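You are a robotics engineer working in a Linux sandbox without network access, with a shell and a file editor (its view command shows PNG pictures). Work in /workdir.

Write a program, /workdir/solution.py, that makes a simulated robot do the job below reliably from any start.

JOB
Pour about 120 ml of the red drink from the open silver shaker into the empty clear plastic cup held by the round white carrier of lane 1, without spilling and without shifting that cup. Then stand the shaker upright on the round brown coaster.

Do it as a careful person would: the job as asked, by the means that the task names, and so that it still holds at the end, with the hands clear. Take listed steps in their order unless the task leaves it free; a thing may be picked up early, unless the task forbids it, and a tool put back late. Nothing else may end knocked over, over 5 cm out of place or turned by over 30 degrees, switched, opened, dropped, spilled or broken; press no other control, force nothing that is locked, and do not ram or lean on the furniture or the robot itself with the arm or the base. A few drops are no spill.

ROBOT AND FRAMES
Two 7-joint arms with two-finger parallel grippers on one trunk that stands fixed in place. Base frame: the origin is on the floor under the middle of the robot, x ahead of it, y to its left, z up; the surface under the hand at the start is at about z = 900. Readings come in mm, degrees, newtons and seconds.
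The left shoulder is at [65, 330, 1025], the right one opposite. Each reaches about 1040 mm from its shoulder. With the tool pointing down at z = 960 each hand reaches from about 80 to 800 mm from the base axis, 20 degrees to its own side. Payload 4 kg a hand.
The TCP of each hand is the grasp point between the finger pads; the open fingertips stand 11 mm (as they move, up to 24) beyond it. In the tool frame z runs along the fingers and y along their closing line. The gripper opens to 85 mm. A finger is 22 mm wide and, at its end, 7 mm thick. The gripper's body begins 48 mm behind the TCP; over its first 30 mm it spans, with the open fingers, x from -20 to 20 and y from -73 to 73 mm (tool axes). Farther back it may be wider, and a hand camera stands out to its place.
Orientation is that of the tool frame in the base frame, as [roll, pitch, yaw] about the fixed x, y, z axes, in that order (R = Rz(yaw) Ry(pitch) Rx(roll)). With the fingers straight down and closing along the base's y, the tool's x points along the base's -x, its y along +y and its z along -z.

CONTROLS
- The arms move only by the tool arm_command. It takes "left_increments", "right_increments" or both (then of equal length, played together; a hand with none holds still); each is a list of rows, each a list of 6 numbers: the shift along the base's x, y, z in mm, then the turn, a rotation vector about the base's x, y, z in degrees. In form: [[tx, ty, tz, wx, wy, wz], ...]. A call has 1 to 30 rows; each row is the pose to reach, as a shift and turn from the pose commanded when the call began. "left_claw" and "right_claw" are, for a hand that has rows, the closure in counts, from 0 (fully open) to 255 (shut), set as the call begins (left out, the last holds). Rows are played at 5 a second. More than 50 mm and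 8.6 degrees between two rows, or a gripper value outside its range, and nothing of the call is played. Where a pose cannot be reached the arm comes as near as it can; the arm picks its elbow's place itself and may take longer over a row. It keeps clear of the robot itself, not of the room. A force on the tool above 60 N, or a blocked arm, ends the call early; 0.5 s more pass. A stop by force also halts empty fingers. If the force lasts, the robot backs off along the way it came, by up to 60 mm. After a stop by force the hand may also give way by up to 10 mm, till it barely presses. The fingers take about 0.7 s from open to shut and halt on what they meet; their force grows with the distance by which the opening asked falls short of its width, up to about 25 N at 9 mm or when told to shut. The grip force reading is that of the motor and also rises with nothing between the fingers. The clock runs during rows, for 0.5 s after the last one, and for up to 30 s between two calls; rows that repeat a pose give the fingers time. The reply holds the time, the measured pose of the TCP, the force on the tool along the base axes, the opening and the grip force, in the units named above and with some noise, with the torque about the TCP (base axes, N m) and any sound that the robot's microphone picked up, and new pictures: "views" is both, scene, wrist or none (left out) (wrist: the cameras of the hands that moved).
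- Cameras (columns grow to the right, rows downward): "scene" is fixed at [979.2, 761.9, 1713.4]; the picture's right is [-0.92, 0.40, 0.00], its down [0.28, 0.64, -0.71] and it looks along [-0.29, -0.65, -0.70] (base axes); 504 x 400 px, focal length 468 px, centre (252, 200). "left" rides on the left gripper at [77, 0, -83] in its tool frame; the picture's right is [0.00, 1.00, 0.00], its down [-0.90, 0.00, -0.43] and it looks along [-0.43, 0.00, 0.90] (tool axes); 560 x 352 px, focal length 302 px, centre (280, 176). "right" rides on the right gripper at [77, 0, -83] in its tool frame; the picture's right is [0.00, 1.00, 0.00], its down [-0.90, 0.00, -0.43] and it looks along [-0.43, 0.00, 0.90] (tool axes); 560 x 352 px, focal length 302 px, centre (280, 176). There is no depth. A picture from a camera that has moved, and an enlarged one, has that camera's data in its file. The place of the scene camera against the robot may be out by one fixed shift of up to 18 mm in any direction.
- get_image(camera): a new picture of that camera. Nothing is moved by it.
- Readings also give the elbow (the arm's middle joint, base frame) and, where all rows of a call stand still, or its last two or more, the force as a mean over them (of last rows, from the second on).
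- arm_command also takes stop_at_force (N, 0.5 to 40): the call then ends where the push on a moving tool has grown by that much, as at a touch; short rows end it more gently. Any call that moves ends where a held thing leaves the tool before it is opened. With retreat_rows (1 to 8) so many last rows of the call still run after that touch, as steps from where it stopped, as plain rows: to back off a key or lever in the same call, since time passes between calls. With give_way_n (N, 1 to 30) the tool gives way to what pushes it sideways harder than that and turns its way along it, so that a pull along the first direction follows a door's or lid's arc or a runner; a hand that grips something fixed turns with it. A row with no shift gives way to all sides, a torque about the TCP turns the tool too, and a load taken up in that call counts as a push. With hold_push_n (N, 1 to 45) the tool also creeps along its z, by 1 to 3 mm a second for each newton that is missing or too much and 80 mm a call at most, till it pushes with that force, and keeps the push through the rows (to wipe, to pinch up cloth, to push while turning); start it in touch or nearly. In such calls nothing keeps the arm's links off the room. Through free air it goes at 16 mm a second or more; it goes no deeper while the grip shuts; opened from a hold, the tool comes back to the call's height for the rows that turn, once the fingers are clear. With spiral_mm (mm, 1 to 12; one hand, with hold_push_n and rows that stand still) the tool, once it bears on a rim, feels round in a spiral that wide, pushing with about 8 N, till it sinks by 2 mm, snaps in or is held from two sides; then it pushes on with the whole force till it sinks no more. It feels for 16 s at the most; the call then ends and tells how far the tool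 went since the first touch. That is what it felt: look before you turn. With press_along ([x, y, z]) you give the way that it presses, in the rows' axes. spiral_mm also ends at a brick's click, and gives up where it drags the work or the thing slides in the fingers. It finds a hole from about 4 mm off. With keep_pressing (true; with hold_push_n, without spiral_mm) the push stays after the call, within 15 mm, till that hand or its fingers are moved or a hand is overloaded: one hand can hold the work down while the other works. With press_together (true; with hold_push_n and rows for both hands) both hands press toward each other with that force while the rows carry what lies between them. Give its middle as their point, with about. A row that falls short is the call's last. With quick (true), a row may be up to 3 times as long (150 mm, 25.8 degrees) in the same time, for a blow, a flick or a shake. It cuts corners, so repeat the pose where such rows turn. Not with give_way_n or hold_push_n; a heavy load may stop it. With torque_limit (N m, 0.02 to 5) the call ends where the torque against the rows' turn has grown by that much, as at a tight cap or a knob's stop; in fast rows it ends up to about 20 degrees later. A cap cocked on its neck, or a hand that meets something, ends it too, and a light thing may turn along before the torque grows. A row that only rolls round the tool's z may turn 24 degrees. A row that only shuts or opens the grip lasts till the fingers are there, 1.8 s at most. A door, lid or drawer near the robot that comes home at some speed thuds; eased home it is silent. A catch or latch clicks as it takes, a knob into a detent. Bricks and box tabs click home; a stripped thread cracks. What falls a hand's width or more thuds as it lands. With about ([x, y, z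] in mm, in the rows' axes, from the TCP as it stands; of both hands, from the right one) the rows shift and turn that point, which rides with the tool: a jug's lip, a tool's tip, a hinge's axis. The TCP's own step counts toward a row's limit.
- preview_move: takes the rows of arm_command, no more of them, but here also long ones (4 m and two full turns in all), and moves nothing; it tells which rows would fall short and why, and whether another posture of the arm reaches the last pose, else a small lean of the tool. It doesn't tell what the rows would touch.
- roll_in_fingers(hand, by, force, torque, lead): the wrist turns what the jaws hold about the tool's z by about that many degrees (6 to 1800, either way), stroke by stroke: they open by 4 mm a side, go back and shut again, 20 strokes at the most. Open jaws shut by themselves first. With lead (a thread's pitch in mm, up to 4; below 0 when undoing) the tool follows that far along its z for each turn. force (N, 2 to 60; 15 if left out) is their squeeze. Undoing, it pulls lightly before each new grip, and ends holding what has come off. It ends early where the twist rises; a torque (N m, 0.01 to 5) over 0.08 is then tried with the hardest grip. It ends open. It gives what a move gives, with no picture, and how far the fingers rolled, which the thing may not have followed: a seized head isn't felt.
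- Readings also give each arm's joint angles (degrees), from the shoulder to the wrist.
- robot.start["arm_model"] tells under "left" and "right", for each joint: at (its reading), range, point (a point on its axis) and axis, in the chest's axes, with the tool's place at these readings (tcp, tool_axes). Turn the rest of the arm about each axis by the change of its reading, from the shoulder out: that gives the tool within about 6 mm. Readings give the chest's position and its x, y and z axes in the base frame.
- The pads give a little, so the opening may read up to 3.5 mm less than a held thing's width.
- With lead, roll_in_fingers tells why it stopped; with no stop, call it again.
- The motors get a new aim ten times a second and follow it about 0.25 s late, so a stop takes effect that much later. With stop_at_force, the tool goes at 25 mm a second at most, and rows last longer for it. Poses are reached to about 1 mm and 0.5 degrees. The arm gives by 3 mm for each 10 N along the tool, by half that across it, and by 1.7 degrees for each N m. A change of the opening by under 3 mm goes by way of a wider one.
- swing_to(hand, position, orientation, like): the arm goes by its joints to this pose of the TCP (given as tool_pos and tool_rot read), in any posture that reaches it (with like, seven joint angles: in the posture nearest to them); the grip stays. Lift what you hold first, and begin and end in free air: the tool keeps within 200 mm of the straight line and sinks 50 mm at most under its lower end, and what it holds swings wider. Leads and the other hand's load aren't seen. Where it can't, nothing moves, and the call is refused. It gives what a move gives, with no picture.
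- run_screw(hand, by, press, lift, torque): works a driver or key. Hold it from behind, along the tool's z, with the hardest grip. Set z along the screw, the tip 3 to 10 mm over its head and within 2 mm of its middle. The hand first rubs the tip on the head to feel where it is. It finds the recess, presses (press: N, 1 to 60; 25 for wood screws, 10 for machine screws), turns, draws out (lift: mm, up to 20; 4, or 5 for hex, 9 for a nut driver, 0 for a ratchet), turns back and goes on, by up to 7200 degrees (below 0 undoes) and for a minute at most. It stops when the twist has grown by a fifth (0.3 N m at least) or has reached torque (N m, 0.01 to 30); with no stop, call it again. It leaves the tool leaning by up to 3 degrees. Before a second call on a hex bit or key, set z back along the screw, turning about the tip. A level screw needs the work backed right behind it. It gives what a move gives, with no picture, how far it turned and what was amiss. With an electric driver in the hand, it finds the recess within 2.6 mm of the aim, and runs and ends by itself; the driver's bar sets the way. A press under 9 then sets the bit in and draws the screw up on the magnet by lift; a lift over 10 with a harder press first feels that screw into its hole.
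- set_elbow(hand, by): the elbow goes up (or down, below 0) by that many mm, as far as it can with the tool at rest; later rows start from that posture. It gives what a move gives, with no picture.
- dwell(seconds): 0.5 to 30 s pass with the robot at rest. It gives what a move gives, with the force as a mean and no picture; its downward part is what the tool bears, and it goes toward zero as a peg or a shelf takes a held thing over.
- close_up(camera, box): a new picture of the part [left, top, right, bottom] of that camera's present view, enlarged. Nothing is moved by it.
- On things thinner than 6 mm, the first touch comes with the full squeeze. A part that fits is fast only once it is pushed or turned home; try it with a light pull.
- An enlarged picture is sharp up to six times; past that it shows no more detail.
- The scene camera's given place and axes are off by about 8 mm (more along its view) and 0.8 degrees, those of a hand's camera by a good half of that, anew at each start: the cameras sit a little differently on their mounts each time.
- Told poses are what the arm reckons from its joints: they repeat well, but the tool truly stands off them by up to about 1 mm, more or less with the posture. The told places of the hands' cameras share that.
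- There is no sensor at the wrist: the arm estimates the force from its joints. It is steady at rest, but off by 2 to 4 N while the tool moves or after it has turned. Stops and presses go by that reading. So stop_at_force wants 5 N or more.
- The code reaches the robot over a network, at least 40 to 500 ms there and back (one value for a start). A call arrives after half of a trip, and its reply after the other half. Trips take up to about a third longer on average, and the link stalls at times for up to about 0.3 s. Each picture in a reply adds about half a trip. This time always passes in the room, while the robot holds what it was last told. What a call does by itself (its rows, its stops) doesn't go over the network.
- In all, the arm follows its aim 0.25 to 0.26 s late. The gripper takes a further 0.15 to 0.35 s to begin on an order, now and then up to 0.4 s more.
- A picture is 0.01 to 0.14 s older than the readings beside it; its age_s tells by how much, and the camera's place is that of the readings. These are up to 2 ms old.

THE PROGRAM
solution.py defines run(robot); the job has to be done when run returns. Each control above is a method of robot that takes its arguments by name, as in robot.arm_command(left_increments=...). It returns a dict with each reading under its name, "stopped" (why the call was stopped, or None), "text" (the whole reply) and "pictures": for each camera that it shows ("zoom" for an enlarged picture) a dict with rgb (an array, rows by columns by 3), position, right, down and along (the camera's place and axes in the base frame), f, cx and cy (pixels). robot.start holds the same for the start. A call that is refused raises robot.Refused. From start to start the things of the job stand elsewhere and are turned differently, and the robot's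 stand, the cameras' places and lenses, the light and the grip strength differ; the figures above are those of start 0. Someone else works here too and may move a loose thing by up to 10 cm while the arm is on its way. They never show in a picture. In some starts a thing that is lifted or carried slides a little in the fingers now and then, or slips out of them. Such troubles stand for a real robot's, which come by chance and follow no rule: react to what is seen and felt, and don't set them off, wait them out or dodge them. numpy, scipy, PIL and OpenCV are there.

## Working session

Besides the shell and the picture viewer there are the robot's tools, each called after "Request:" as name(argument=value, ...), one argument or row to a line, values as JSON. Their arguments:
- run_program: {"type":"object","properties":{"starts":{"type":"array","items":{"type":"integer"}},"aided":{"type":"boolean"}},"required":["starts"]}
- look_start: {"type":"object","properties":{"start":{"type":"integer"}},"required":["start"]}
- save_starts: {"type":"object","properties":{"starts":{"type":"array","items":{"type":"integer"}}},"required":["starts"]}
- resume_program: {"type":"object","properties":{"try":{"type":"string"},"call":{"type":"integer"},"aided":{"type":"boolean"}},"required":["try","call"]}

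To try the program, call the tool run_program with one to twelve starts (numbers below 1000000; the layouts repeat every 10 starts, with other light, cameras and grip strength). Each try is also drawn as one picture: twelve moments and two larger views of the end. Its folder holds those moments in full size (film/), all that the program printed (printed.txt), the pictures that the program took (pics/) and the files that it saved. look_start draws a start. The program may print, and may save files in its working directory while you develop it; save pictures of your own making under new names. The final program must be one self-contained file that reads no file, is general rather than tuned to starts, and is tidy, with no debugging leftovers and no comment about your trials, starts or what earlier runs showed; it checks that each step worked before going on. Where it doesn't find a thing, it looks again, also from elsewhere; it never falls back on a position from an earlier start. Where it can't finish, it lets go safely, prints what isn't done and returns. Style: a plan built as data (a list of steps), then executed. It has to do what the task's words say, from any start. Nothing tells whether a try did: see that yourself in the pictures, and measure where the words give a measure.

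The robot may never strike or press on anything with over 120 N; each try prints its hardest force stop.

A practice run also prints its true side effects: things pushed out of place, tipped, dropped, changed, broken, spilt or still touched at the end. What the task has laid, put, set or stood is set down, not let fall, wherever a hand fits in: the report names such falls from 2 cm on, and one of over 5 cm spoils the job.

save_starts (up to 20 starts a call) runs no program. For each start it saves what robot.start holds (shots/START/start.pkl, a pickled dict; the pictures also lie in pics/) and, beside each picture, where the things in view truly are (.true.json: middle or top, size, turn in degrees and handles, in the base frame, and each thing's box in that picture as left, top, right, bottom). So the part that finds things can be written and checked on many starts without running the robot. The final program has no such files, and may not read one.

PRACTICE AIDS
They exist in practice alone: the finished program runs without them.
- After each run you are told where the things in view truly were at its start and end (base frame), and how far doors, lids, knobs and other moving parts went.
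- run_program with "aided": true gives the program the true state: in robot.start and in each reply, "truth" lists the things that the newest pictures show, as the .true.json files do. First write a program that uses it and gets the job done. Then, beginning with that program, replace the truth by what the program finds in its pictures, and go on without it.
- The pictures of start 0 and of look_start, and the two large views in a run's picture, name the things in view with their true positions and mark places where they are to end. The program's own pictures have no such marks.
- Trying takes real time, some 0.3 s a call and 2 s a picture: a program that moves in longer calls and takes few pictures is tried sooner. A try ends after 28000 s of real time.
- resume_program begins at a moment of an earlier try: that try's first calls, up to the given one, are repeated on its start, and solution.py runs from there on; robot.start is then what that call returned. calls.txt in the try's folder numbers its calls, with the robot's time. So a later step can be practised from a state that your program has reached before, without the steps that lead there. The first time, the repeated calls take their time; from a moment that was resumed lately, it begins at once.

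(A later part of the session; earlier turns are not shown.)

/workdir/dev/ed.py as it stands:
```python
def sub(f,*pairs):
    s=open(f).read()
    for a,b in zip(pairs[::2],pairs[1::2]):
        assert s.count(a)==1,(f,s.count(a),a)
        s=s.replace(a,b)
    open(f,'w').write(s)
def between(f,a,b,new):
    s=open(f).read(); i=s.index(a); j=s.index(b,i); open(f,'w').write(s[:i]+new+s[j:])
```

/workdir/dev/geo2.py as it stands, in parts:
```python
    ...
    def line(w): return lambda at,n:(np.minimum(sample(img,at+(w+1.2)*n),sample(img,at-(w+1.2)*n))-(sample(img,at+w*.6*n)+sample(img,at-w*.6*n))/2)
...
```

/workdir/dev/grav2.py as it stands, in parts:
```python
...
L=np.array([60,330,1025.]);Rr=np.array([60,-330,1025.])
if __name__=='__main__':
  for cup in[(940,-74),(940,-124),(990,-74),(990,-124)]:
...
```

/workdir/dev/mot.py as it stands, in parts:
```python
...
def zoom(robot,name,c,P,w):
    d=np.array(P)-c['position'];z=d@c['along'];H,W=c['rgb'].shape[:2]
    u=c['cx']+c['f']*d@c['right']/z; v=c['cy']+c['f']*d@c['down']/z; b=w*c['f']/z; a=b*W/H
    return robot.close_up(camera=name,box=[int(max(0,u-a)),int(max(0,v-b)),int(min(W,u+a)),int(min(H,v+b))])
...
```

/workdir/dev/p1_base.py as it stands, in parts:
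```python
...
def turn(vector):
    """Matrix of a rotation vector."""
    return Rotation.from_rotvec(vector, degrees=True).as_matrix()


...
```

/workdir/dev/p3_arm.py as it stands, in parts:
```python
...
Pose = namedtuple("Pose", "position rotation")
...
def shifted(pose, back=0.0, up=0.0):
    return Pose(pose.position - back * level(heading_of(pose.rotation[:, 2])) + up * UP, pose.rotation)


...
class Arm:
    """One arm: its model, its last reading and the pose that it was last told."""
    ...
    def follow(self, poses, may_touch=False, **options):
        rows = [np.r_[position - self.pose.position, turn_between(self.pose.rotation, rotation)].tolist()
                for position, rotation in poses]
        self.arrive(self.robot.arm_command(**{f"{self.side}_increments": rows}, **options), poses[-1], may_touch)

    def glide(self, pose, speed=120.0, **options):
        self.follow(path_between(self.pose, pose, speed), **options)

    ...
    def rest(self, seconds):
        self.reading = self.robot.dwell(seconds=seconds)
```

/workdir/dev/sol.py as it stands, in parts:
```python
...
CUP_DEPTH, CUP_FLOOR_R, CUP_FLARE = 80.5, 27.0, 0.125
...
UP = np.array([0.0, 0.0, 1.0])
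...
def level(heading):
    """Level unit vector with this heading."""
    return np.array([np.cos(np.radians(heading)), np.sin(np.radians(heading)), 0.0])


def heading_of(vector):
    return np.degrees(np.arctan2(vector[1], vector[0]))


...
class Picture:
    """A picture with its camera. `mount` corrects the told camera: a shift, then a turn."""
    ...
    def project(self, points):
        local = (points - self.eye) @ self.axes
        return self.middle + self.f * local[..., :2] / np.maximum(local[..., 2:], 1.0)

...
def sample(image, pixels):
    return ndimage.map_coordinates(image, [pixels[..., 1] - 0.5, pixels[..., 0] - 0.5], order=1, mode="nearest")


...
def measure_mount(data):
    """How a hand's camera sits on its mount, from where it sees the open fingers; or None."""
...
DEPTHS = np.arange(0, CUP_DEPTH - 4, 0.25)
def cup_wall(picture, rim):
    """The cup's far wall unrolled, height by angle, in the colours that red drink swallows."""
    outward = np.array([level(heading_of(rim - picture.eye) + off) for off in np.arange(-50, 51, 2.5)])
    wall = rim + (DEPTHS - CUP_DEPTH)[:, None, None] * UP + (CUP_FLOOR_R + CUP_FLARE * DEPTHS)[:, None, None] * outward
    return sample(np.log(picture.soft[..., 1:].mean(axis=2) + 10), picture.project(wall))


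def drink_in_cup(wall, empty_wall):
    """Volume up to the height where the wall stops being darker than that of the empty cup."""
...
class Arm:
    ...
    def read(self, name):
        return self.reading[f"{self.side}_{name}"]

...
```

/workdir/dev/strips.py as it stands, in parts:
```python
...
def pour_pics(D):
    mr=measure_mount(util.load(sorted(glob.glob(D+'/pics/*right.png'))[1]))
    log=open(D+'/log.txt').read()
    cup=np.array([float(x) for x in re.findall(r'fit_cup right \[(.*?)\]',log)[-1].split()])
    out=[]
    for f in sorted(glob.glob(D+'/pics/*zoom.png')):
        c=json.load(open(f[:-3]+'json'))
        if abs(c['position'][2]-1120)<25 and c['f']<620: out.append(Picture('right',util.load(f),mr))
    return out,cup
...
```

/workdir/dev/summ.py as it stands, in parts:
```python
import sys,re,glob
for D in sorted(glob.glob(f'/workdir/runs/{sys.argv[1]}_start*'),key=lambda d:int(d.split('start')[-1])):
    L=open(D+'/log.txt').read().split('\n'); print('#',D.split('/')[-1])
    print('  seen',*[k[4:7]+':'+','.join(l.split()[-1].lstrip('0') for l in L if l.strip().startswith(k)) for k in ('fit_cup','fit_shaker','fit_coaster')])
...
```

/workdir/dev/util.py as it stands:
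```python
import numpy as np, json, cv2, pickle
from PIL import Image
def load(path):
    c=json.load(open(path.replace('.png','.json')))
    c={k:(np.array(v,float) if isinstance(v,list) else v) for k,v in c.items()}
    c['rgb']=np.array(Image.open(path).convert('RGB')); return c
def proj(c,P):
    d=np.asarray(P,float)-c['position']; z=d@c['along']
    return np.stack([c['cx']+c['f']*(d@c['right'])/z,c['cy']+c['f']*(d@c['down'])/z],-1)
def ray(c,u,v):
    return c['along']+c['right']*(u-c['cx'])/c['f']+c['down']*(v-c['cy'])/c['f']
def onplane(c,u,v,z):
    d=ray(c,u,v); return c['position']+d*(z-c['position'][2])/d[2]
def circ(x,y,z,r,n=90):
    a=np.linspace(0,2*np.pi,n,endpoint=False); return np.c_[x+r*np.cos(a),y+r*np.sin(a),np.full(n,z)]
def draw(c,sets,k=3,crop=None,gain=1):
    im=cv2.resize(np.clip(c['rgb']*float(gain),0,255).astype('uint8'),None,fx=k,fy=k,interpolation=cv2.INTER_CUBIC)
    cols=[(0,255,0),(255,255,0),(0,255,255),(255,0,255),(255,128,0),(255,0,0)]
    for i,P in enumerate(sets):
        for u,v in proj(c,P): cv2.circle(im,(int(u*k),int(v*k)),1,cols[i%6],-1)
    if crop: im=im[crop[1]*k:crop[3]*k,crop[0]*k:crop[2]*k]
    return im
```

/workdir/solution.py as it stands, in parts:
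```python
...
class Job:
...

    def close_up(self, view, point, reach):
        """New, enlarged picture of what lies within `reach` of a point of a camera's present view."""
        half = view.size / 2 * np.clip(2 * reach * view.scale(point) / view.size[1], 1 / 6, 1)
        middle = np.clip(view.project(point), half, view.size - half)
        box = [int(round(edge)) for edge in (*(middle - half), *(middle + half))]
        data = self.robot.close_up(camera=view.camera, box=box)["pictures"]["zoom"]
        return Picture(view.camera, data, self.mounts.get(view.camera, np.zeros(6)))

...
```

View /workdir/pics/a9.png

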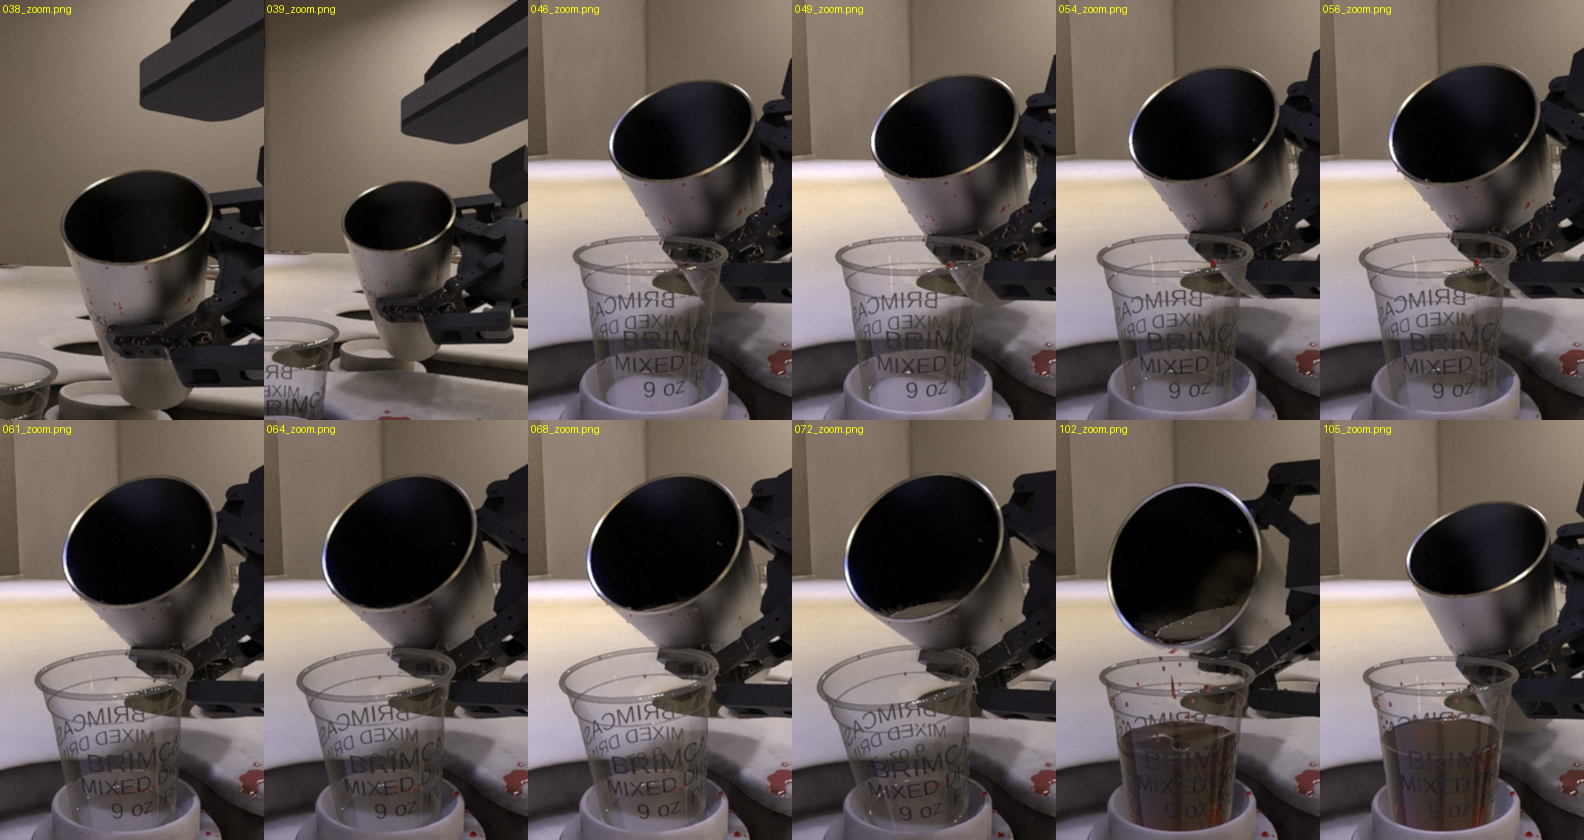

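```bash
cd /workdir/dev; cat > walls.py <<'EOF'
import sys,glob,re,json
from sol import *
import sol
from util import load
def series(D):
    L=open(D+'/log.txt').read()
    num=lambda s:np.array([float(x) for x in s.split()])
    cups=re.findall(r'fit_cup (\w+) \[([^\]]*)\]',L); cam,cup=cups[-1][0],num(cups[-1][1])
    f=sorted(glob.glob(D+f'/pics/*_{cam}.png'))[1]; mount=measure_mount(load(f))
    out=[]
    for f in sorted(glob.glob(D+'/pics/*zoom.png')):
        j=json.load(open(f.replace('.png','.json')))
        if abs(j['right'][2])<.7: continue
        p=Picture(cam,load(f),mount); p.name=f
        out.append(p)
    fl=out[-1]; out=[p for p in out if abs(p.f-fl.f)<1 and np.abs(p.middle-fl.middle).max()<1]
    return cup,out
def unroll(p,rim,offs=np.arange(-50,51,2.5)):
    outward=np.array([level(heading_of(rim-p.eye)+o) for o in offs])
    wall=rim+(DEPTHS-CUP_DEPTH)[:,None,None]*UP+(CUP_FLOOR_R+CUP_FLARE*DEPTHS)[:,None,None]*outward
    return np.stack([sample(p.soft[...,c],p.project(wall)) for c in range(3)],-1)
def vol(d):
    t=CUP_FLOOR_R+CUP_FLARE*d; return np.pi*d*(CUP_FLOOR_R**2+CUP_FLOOR_R*t+t*t)/3000
if __name__=='__main__':
    rows=[]
    for D in sys.argv[2:]:
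        cup,P=series('/workdir/runs/'+D); e=cup_wall(P[0],cup); row=[]
        for p in [P[0]]+P[1:][-17:]:
            im=np.clip(unroll(p,cup,np.arange(-50,51,1.25))*1.5,0,255).astype('uint8')[::-1].copy()
            ml=drink_in_cup(cup_wall(p,cup),e); y=len(DEPTHS)-1-int(np.argmin(abs(vol(DEPTHS)-ml)))
            cv2.line(im,(0,y),(15,y),(0,255,0),1); cv2.putText(im,'%d'%ml,(2,12),0,.45,(255,255,0),1)
            row.append(np.pad(im,((1,1),(1,1),(0,0))))
        row=np.hstack(row); rows.append(np.pad(row,((0,0),(0,18*83-row.shape[1]),(0,0))))
    cv2.imwrite(sys.argv[1],np.vstack(rows)[...,::-1])
EOF
python3 walls.py ../pics/a10.png 008_start5 008_start8 008_start9 008_start0
```

```text
(no output)
```

View /workdir/pics/a10.png

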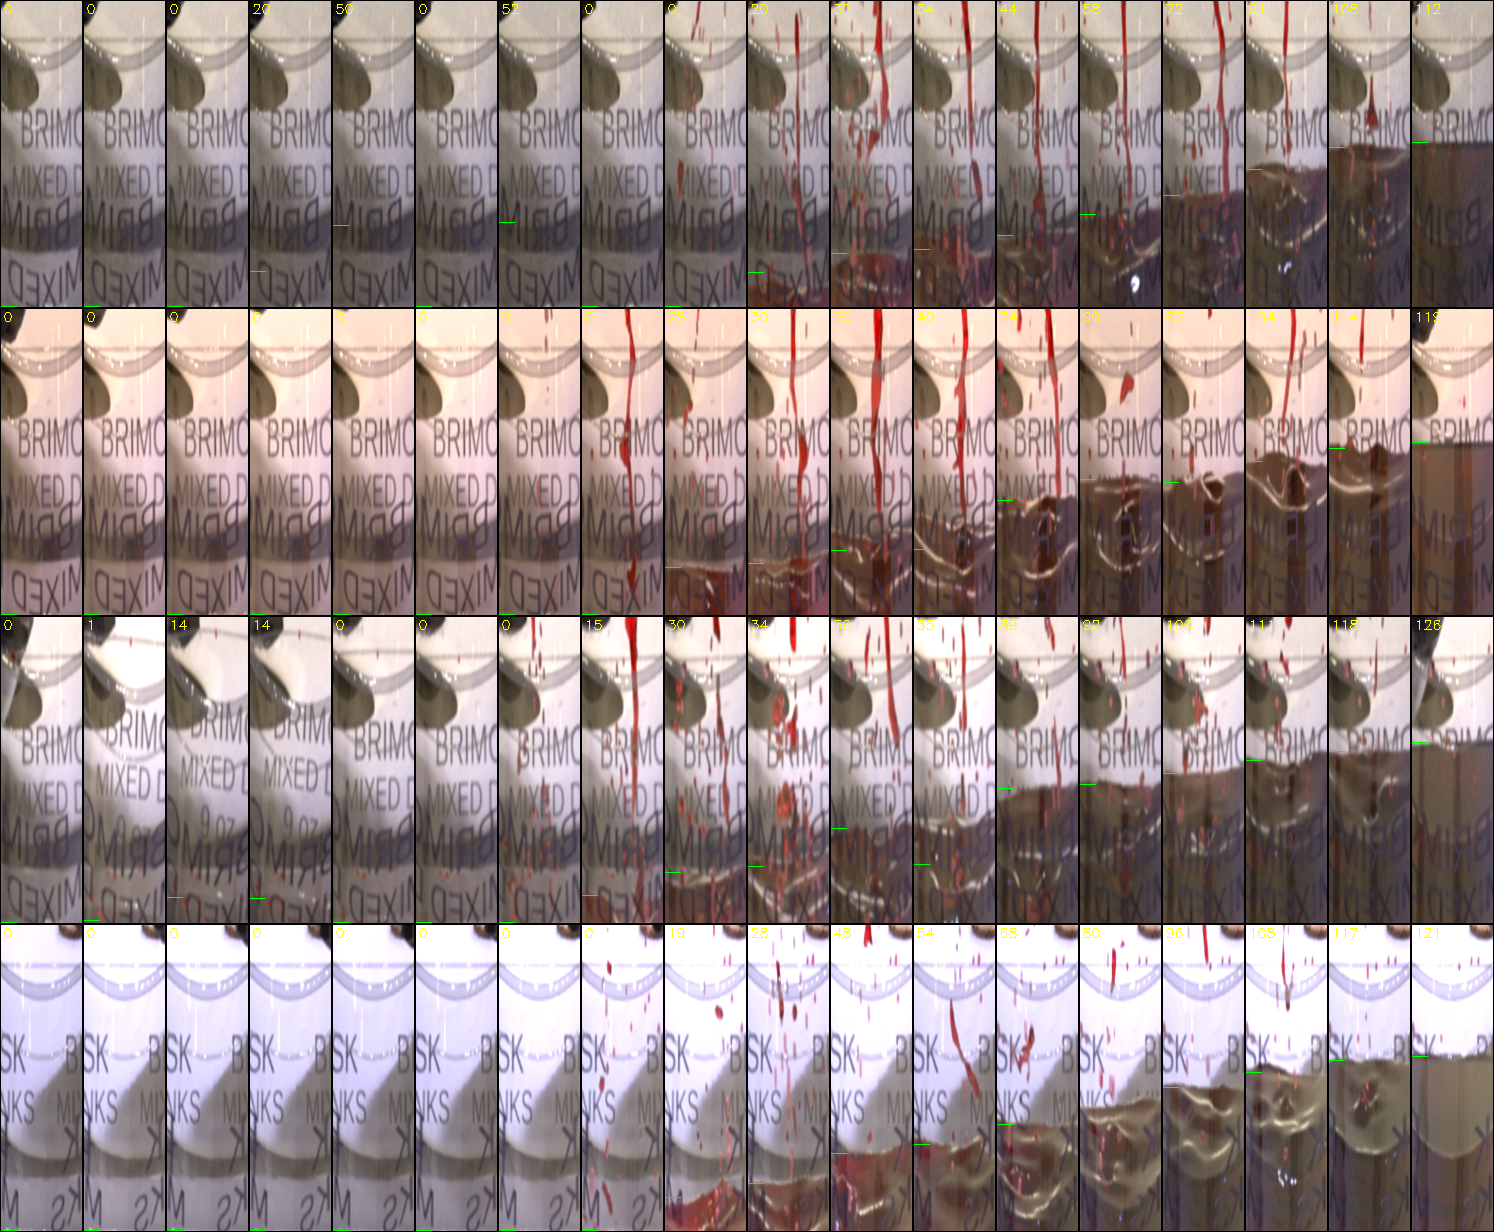

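```bash
cd /workdir/dev; cat > t3.py <<'EOF'
from walls import *
import pickle,os
C=pickle.load(open('walls.pkl','rb')) if os.path.exists('walls.pkl') else {}
for D in sys.argv[1:]:
    for d in glob.glob('/workdir/runs/'+D):
        if d not in C and os.path.exists(d+'/log.txt'):
            try: cup,P=series(d); C[d]=[np.log(unroll(p,cup)+10) for p in P]
            except Exception as e: print(d,e)
pickle.dump(C,open('walls.pkl','wb'))
def est(w,e,k=1.5,lo=.15):
    loss=e-w; loss=loss-np.median(loss[-60:],axis=(0,1))
    dark=loss[...,1:].mean(2); red=dark-loss[...,0]; eg=e[...,1:].mean(2)
    ev=np.clip(dark+k*red,0,1)-np.maximum((eg-np.percentile(eg,90)+1)/2,lo)
    c=np.cumsum(np.median(ev,1)); return vol(DEPTHS[c.argmax()]),np.median(ev,1)
for d,W in C.items():
    print(d[-10:])
    for k,lo in((0,.05),(1,.12),(2,.15),(3,.2)):
        print('  ',k,lo,*['%d'%est(w,W[0],k,lo)[0] for w in W[1:]],'|',np.round(est(W[-1],W[0],k,lo)[1][8::24],1).tolist())
EOF
python3 t3.py '008_*' 006_start0 006_start3
```

```text
008_start8
   0 0.05 0 0 0 0 0 0 6 7 9 12 28 32 44 56 74 90 88 104 114 119 | [0.4000000059604645, 0.4000000059604645, 0.20000000298023224, 0.10000000149011612, 0.20000000298023224, 0.20000000298023224, 0.30000001192092896, -0.30000001192092896, -0.5, -0.5, -0.4000000059604645, -0.5, -0.5]
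   1 0.12 0 0 0 12 12 14 14 19 20 25 29 34 47 57 75 90 88 106 114 119 | [0.6000000238418579, 0.5, 0.20000000298023224, 0.10000000149011612, 0.30000001192092896, 0.30000001192092896, 0.5, -0.30000001192092896, -0.5, -0.5, -0.4000000059604645, -0.5, -0.5]
   2 0.15 0 0 0 14 16 21 21 26 25 26 29 34 48 57 75 90 89 106 114 119 | [0.699999988079071, 0.6000000238418579, 0.30000001192092896, 0.10000000149011612, 0.4000000059604645, 0.5, 0.5, -0.30000001192092896, -0.5, -0.5, -0.4000000059604645, -0.5, -0.5]
   3 0.2 0 0 0 17 22 22 22 26 26 27 30 34 48 57 75 90 89 106 115 119 | [0.699999988079071, 0.699999988079071, 0.4000000059604645, 0.20000000298023224, 0.4000000059604645, 0.5, 0.5, -0.30000001192092896, -0.5, -0.5, -0.4000000059604645, -0.5, -0.5]
008_start0
   0 0.05 0 0 0 0 0 0 0 0 0 0 23 29 49 54 69 83 96 108 117 121 | [0.5, 0.5, 0.4000000059604645, 0.30000001192092896, 0.20000000298023224, 0.20000000298023224, 0.4000000059604645, -0.0, -0.4000000059604645, -0.4000000059604645, -0.4000000059604645, -0.5, -0.5]
   1 0.12 0 0 0 0 0 0 0 0 0 0 23 32 50 55 69 83 96 109 117 122 | [0.699999988079071, 0.6000000238418579, 0.4000000059604645, 0.4000000059604645, 0.4000000059604645, 0.4000000059604645, 0.6000000238418579, 0.0, -0.4000000059604645, -0.5, -0.4000000059604645, -0.5, -0.5]
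   2 0.15 0 0 0 0 0 0 0 0 0 0 31 32 50 56 69 83 96 110 118 122 | [0.800000011920929, 0.699999988079071, 0.5, 0.4000000059604645, 0.5, 0.5, 0.6000000238418579, 0.10000000149011612, -0.4000000059604645, -0.4000000059604645, -0.4000000059604645, -0.5, -0.5]
   3 0.2 0 0 0 0 0 0 0 0 0 0 31 32 50 56 69 83 96 110 118 122 | [0.800000011920929, 0.800000011920929, 0.6000000238418579, 0.5, 0.5, 0.6000000238418579, 0.6000000238418579, 0.10000000149011612, -0.4000000059604645, -0.4000000059604645, -0.4000000059604645, -0.5, -0.5]
008_start5
   0 0.05 0 0 0 0 0 0 0 0 0 0 0 0 16 32 40 40 58 72 91 108 112 | [0.30000001192092896, 0.30000001192092896, 0.20000000298023224, 0.0, 0.20000000298023224, 0.20000000298023224, 0.30000001192092896, -0.30000001192092896, -0.4000000059604645, -0.5, -0.4000000059604645, -0.5, -0.5]
   1 0.12 0 0 0 0 11 19 20 21 21 22 21 23 26 34 42 44 59 73 92 108 112 | [0.5, 0.30000001192092896, 0.30000001192092896, 0.0, 0.30000001192092896, 0.4000000059604645, 0.5, -0.30000001192092896, -0.4000000059604645, -0.5, -0.4000000059604645, -0.5, -0.5]
   2 0.15 0 0 0 0 21 21 34 34 27 34 33 34 29 34 44 45 59 74 92 108 112 | [0.6000000238418579, 0.4000000059604645, 0.30000001192092896, 0.10000000149011612, 0.4000000059604645, 0.6000000238418579, 0.6000000238418579, -0.30000001192092896, -0.4000000059604645, -0.4000000059604645, -0.4000000059604645, -0.5, -0.5]
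   3 0.2 0 0 0 22 32 33 34 33 33 34 34 34 33 34 44 45 59 74 93 109 112 | [0.699999988079071, 0.4000000059604645, 0.4000000059604645, 0.10000000149011612, 0.5, 0.699999988079071, 0.6000000238418579, -0.30000001192092896, -0.4000000059604645, -0.4000000059604645, -0.4000000059604645, -0.5, -0.5]
008_start9
   0 0.05 0 0 0 0 0 0 0 1 2 5 5 5 5 9 10 0 0 0 15 25 34 59 62 89 91 100 110 117 126 | [0.30000001192092896, 0.30000001192092896, 0.20000000298023224, 0.10000000149011612, 0.20000000298023224, 0.30000001192092896, 0.4000000059604645, 0.30000001192092896, -0.4000000059604645, -0.30000001192092896, -0.4000000059604645, -0.5, -0.5]
   1 0.12 0 0 0 0 0 0 0 1 3 5 5 5 5 11 14 0 0 1 16 31 38 59 62 90 92 101 111 118 126 | [0.4000000059604645, 0.4000000059604645, 0.20000000298023224, 0.10000000149011612, 0.30000001192092896, 0.4000000059604645, 0.5, 0.30000001192092896, -0.4000000059604645, -0.30000001192092896, -0.4000000059604645, -0.5, -0.5]
   2 0.15 0 0 0 0 0 0 0 1 4 5 5 5 6 12 13 0 0 7 17 31 41 59 62 90 92 101 112 119 126 | [0.5, 0.4000000059604645, 0.30000001192092896, 0.20000000298023224, 0.4000000059604645, 0.5, 0.5, 0.4000000059604645, -0.4000000059604645, -0.30000001192092896, -0.30000001192092896, -0.5, -0.5]
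   3 0.2 0 0 0 0 0 0 0 1 5 5 5 5 6 12 12 1 0 7 17 32 42 59 63 90 93 101 112 119 126 | [0.6000000238418579, 0.4000000059604645, 0.30000001192092896, 0.30000001192092896, 0.5, 0.6000000238418579, 0.5, 0.5, -0.4000000059604645, -0.30000001192092896, -0.30000001192092896, -0.5, -0.5]
006_start0
   0 0.05 0 0 0 0 0 0 0 0 0 0 15 20 34 46 59 57 91 95 104 111 113 120 126 | [0.5, 0.5, 0.4000000059604645, 0.30000001192092896, 0.30000001192092896, 0.30000001192092896, 0.5, 0.4000000059604645, -0.4000000059604645, -0.4000000059604645, -0.4000000059604645, -0.5, -0.5]
   1 0.12 0 0 0 0 0 0 0 0 0 0 16 21 34 47 60 59 91 95 104 112 113 120 126 | [0.699999988079071, 0.699999988079071, 0.4000000059604645, 0.4000000059604645, 0.5, 0.5, 0.6000000238418579, 0.5, -0.4000000059604645, -0.4000000059604645, -0.4000000059604645, -0.5, -0.5]
   2 0.15 0 0 0 0 0 0 0 0 0 0 17 22 35 48 61 65 92 96 104 113 114 121 126 | [0.800000011920929, 0.800000011920929, 0.6000000238418579, 0.5, 0.6000000238418579, 0.6000000238418579, 0.6000000238418579, 0.6000000238418579, -0.4000000059604645, -0.4000000059604645, -0.4000000059604645, -0.5, -0.5]
   3 0.2 0 0 0 0 0 0 0 0 0 0 17 22 36 48 61 65 92 96 104 113 114 121 126 | [0.800000011920929, 0.800000011920929, 0.699999988079071, 0.6000000238418579, 0.6000000238418579, 0.6000000238418579, 0.6000000238418579, 0.6000000238418579, -0.4000000059604645, -0.4000000059604645, -0.4000000059604645, -0.5, -0.5]
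006_start3
   0 0.05 0 0 0 0 0 0 0 0 0 0 0 23 33 49 67 85 84 102 117 120 | [0.5, 0.5, 0.4000000059604645, 0.20000000298023224, 0.4000000059604645, 0.4000000059604645, 0.6000000238418579, -0.30000001192092896, -0.4000000059604645, -0.4000000059604645, -0.4000000059604645, -0.5, -0.5]
   1 0.12 0 0 0 0 0 0 0 0 0 0 0 24 34 49 68 85 85 103 118 120 | [0.699999988079071, 0.6000000238418579, 0.6000000238418579, 0.20000000298023224, 0.6000000238418579, 0.6000000238418579, 0.6000000238418579, -0.30000001192092896, -0.4000000059604645, -0.4000000059604645, -0.4000000059604645, -0.5, -0.5]
   2 0.15 0 0 0 0 0 0 0 0 0 0 0 25 34 49 69 86 85 103 118 120 | [0.800000011920929, 0.699999988079071, 0.699999988079071, 0.30000001192092896, 0.699999988079071, 0.699999988079071, 0.6000000238418579, -0.30000001192092896, -0.4000000059604645, -0.4000000059604645, -0.4000000059604645, -0.5, -0.5]
   3 0.2 0 0 0 0 0 0 0 0 0 0 0 25 34 49 69 86 86 103 118 120 | [0.800000011920929, 0.800000011920929, 0.800000011920929, 0.4000000059604645, 0.699999988079071, 0.699999988079071, 0.6000000238418579, -0.30000001192092896, -0.4000000059604645, -0.4000000059604645, -0.4000000059604645, -0.5, -0.5]
```

```bash
cd /workdir/dev; python3 - <<'EOF'
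from ed import *
sub('t3.py',"; loss=loss-np.median(loss[-60:],axis=(0,1))","",",'|',np.round(est(W[-1],W[0],k,lo)[1][8::24],1).tolist()","","((0,.05),(1,.12),(2,.15),(3,.2))","((0,.12),(.5,.15),(1,.2))")
EOF
python3 t3.py
```

```text
008_start8
   0 0.12 0 0 0 0 0 0 0 0 0 0 27 30 36 35 74 90 87 104 114 118
   0.5 0.15 0 0 0 0 0 0 0 0 11 12 28 32 38 38 74 90 88 104 114 119
   1 0.2 0 0 0 0 0 0 8 0 12 14 28 32 45 38 74 90 88 105 114 119
008_start0
   0 0.12 0 0 0 0 0 0 0 0 0 0 19 28 47 54 68 80 96 108 117 121
   0.5 0.15 0 0 0 0 0 0 0 0 0 0 20 29 48 54 68 80 96 108 117 121
   1 0.2 0 0 0 0 0 0 0 0 0 0 22 30 48 54 69 80 96 108 117 121
008_start5
   0 0.12 0 0 0 0 0 0 20 35 0 36 0 0 20 32 34 38 57 72 91 108 112
   0.5 0.15 0 0 0 0 0 0 22 35 19 34 20 20 27 32 35 43 57 72 91 108 112
   1 0.2 0 0 0 0 0 0 34 34 20 34 20 23 29 32 36 43 57 73 92 108 112
008_start9
   0 0.12 0 0 0 0 1 0 0 1 1 1 5 5 1 11 13 0 0 0 15 25 33 59 34 89 92 100 111 118 125
   0.5 0.15 0 0 0 0 0 0 0 1 2 2 5 5 1 14 13 0 0 0 15 30 34 59 34 90 92 100 111 119 126
   1 0.2 0 0 0 0 0 0 0 1 2 2 5 5 0 11 13 0 0 0 15 30 35 59 34 90 92 101 112 119 126
006_start0
   0 0.12 0 0 0 0 0 0 0 0 0 0 15 20 34 46 60 57 91 95 103 111 113 119 126
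   0.5 0.15 0 0 0 0 0 0 0 0 0 0 15 20 34 47 60 59 91 95 103 112 113 119 126
   1 0.2 0 0 0 0 0 0 0 0 0 0 16 20 34 47 60 59 91 95 103 112 113 120 126
006_start3
   0 0.12 0 0 0 0 0 0 0 0 0 0 0 23 32 47 67 85 84 102 116 120
   0.5 0.15 0 0 0 0 0 0 0 0 0 0 0 23 33 48 68 85 85 102 116 120
   1 0.2 0 0 0 0 0 0 0 0 0 0 0 24 33 48 68 85 85 102 117 120
```

```bash
cd /workdir/dev; grep -B2 -A1 -E '== (watch|stand)' ../runs/008_start5/log.txt | cut -c1-120; tr '\n' ';' < ../runs/008_start5/calls.txt | sed 's/ s / /g; s/arm_command/A/g; s/close_up/C/g'; cat > e4.py <<'EOF'

def run(robot):
    a=Arm(robot,'right')
    a.glide(shifted(a.pose,back=200,up=80))
    h=level(heading_of(a.pose.rotation[:,2])); P=a.pose
    for t in (50,80,115): a.glide(Pose(P.position,turn(-t*h)@P.rotation)); a.rest(3)
    a.rest(8)
EOF
cat p1_base.py p2_see.py p3_arm.py e4.py > ../solution.py
```

```text
== bring it to the cup
53.3 r [ 879.4 -278.   992. ] h-5 err [ 0.  -0.2 -0.3] [ 19  52  18  91 -15 -40  -4] Fz -3.6 o 72.8  sh [881.0, -278.0, 
== watch the cup
66.5 l [ 834.    34.4 1133.6] h-46 err [ 0.3  0.1 -0.5] [   6   43   -4   74   72  -39 -142] Fz 1.8 o 85.1  
--
111.2 r [ 876.7 -282.6 1003. ] h-12 err [-0.2  0.1 -0.4] [ 36  58  42  91 -24 -34  27] Fz -1.4 o 72.8  sh [879.0, -273.0
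114.8 r [ 876.7 -282.6  992. ] h-5 err [-0.1  0.2  0.2] [ 18  51  18  92 -14 -40  -5] Fz -1.4 o 72.8  sh [878.0, -283.0,
== stand it on the coaster
116.7 l [ 806.1   63.1 1145. ] h-46 err [-0.1 -0.3  0.5] [   4   39   -2   81   72  -42 -142] Fz 1.9 o 85.1  
1 9.9 swing_to;2 10.1 get_image;3 13.6 C;4 18.7 swing_to;5 18.8 get_image;6 20.8 C;7 21.3 C;8 24.3 swing_to;9 24.4 get_image;10 28.2 swing_to;11 28.3 get_image;12 28.5 get_image;13 28.7 C;14 32.6 swing_to;15 36.7 swing_to;16 36.8 get_image;17 38.7 A;18 38.9 get_image;19 40.3 A;20 40.4 get_image;21 43.1 A;22 45.0 A;23 46.6 A;24 53.3 A;25 66.5 swing_to;26 68.1 A;27 68.2 get_image;28 68.4 C;29 72.2 A;30 72.3 C;31 75.6 A;32 75.7 C;33 77.0 A;34 77.1 C;35 78.3 A;36 78.5 C;37 79.6 A;38 79.8 C;39 81.0 A;40 81.1 C;41 82.3 A;42 82.4 C;43 83.6 A;44 83.7 C;45 84.9 A;46 85.1 C;47 86.2 A;48 86.4 C;49 87.6 A;50 87.7 C;51 88.9 A;52 89.0 C;53 90.3 A;54 90.4 C;55 91.7 A;56 91.8 C;57 93.2 A;58 93.3 C;59 94.5 A;60 94.6 C;61 95.8 A;62 95.9 C;63 97.1 A;64 97.2 C;65 98.4 A;66 98.5 C;67 99.7 A;68 99.8 C;69 101.8 A;70 101.9 C;71 103.1 A;72 103.3 C;73 106.5 A;74 108.7 dwell;75 108.8 C;76 111.2 A;77 114.8 A;78 116.7 A;79 129.7 swing_to;80 136.4 A;81 136.5 get_image;82 136.8 C;83 139.7 A;84 140.7 A;85 143.0 A;86 145.6 A;87 147.4 A;88 147.6 get_image;89 147.8 C;90 148.2 C;
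```

Request:
resume_program(
  try="008_start5",
  call=24,
  aided=true,
)

```text
start 5: the program ran to its end; ended at 83 s after 8 calls; force stops 0; side effects: shaker tipped; spilled 259 ml or g; shaker is still touched; something was spilt; picture: runs/009_start5/film.png
truly, at the start (base frame, mm): steel shaker middle [625.0, 271.0, 979.0], turned 84.0 degrees; plastic cup middle [940.0, -124.0, 937.0], turned -28.0 degrees; coaster middle [425.0, 222.0, 903.0], turned -67.0 degrees; cup of red drink middle [409.0, 555.0, 941.0], turned -70.0 degrees; first lane key middle [245.0, -118.0, 904.0], slid to -0.0 (shut 0.0, open 3.0); second lane key middle [245.0, -387.0, 904.0], slid to -0.0 (shut 0.0, open 3.0)
truly, at the end (base frame, mm): steel shaker middle [683.0, -248.0, 1066.0], turned -23.0 degrees; plastic cup middle [940.0, -124.0, 937.0], turned -28.0 degrees; coaster middle [425.0, 222.0, 903.0], turned -67.0 degrees; second cup carrier middle [910.0, -375.0, 868.0], slid to 0.0 (shut 0.0, open 609.0); first cup carrier middle [940.0, -124.0, 868.0], slid to 0.0 (shut 0.0, open 641.0); cup of red drink middle [409.0, 555.0, 941.0], turned -70.0 degrees
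truly, parts that move: first lane key slides from 0 (shut) to 3 (open) mm: -0 at the start, -0 to -0 on the way, -0 at the end; second lane key slides from 0 (shut) to 3 (open) mm: -0 at the start, -0 to -0 on the way, -0 at the end; second cup carrier slides from 0 (shut) to 609 (open) mm: 0 at the start, 0 to 0 on the way, 0 at the end; first cup carrier slides from 0 (shut) to 641 (open) mm: 0 at the start, 0 to 0 on the way, 0 at the end; top bar drawer unit drawer slides from 0 (shut) to 475 (open) mm: 0 at the start, 0 to 0 on the way, 0 at the end; second bar drawer unit drawer slides from 0 (shut) to 475 (open) mm: 0 at the start, 0 to 0 on the way, 0 at the end
```

Request:
resume_program(
  try="008_start5",
  call=79,
  aided=true,
)

```text
start 5: the program ran to its end; ended at 160 s after 8 calls; force stops 0; side effects: shaker tipped; spilled 148 ml or g; shaker is still touched; something was spilt; picture: runs/010_start5/film.png
truly, at the start (base frame, mm): steel shaker middle [625.0, 271.0, 979.0], turned 84.0 degrees; plastic cup middle [940.0, -124.0, 937.0], turned -28.0 degrees; coaster middle [425.0, 222.0, 903.0], turned -67.0 degrees; cup of red drink middle [409.0, 555.0, 941.0], turned -70.0 degrees; first lane key middle [245.0, -118.0, 904.0], slid to -0.0 (shut 0.0, open 3.0); second lane key middle [245.0, -387.0, 904.0], slid to -0.0 (shut 0.0, open 3.0)
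truly, at the end (base frame, mm): steel shaker middle [683.0, -240.0, 1061.0], turned -17.0 degrees; plastic cup middle [940.0, -124.0, 937.0], turned -28.0 degrees; coaster middle [425.0, 222.0, 903.0], turned -67.0 degrees; second cup carrier middle [910.0, -375.0, 868.0], slid to 0.0 (shut 0.0, open 609.0); first cup carrier middle [940.0, -124.0, 868.0], slid to 0.0 (shut 0.0, open 641.0); cup of red drink middle [409.0, 555.0, 941.0], turned -70.0 degrees
truly, parts that move: first lane key slides from 0 (shut) to 3 (open) mm: -0 at the start, -0 to -0 on the way, -0 at the end; second lane key slides from 0 (shut) to 3 (open) mm: -0 at the start, -0 to -0 on the way, -0 at the end; second cup carrier slides from 0 (shut) to 609 (open) mm: 0 at the start, 0 to 0 on the way, 0 at the end; first cup carrier slides from 0 (shut) to 641 (open) mm: 0 at the start, 0 to 0 on the way, 0 at the end
```

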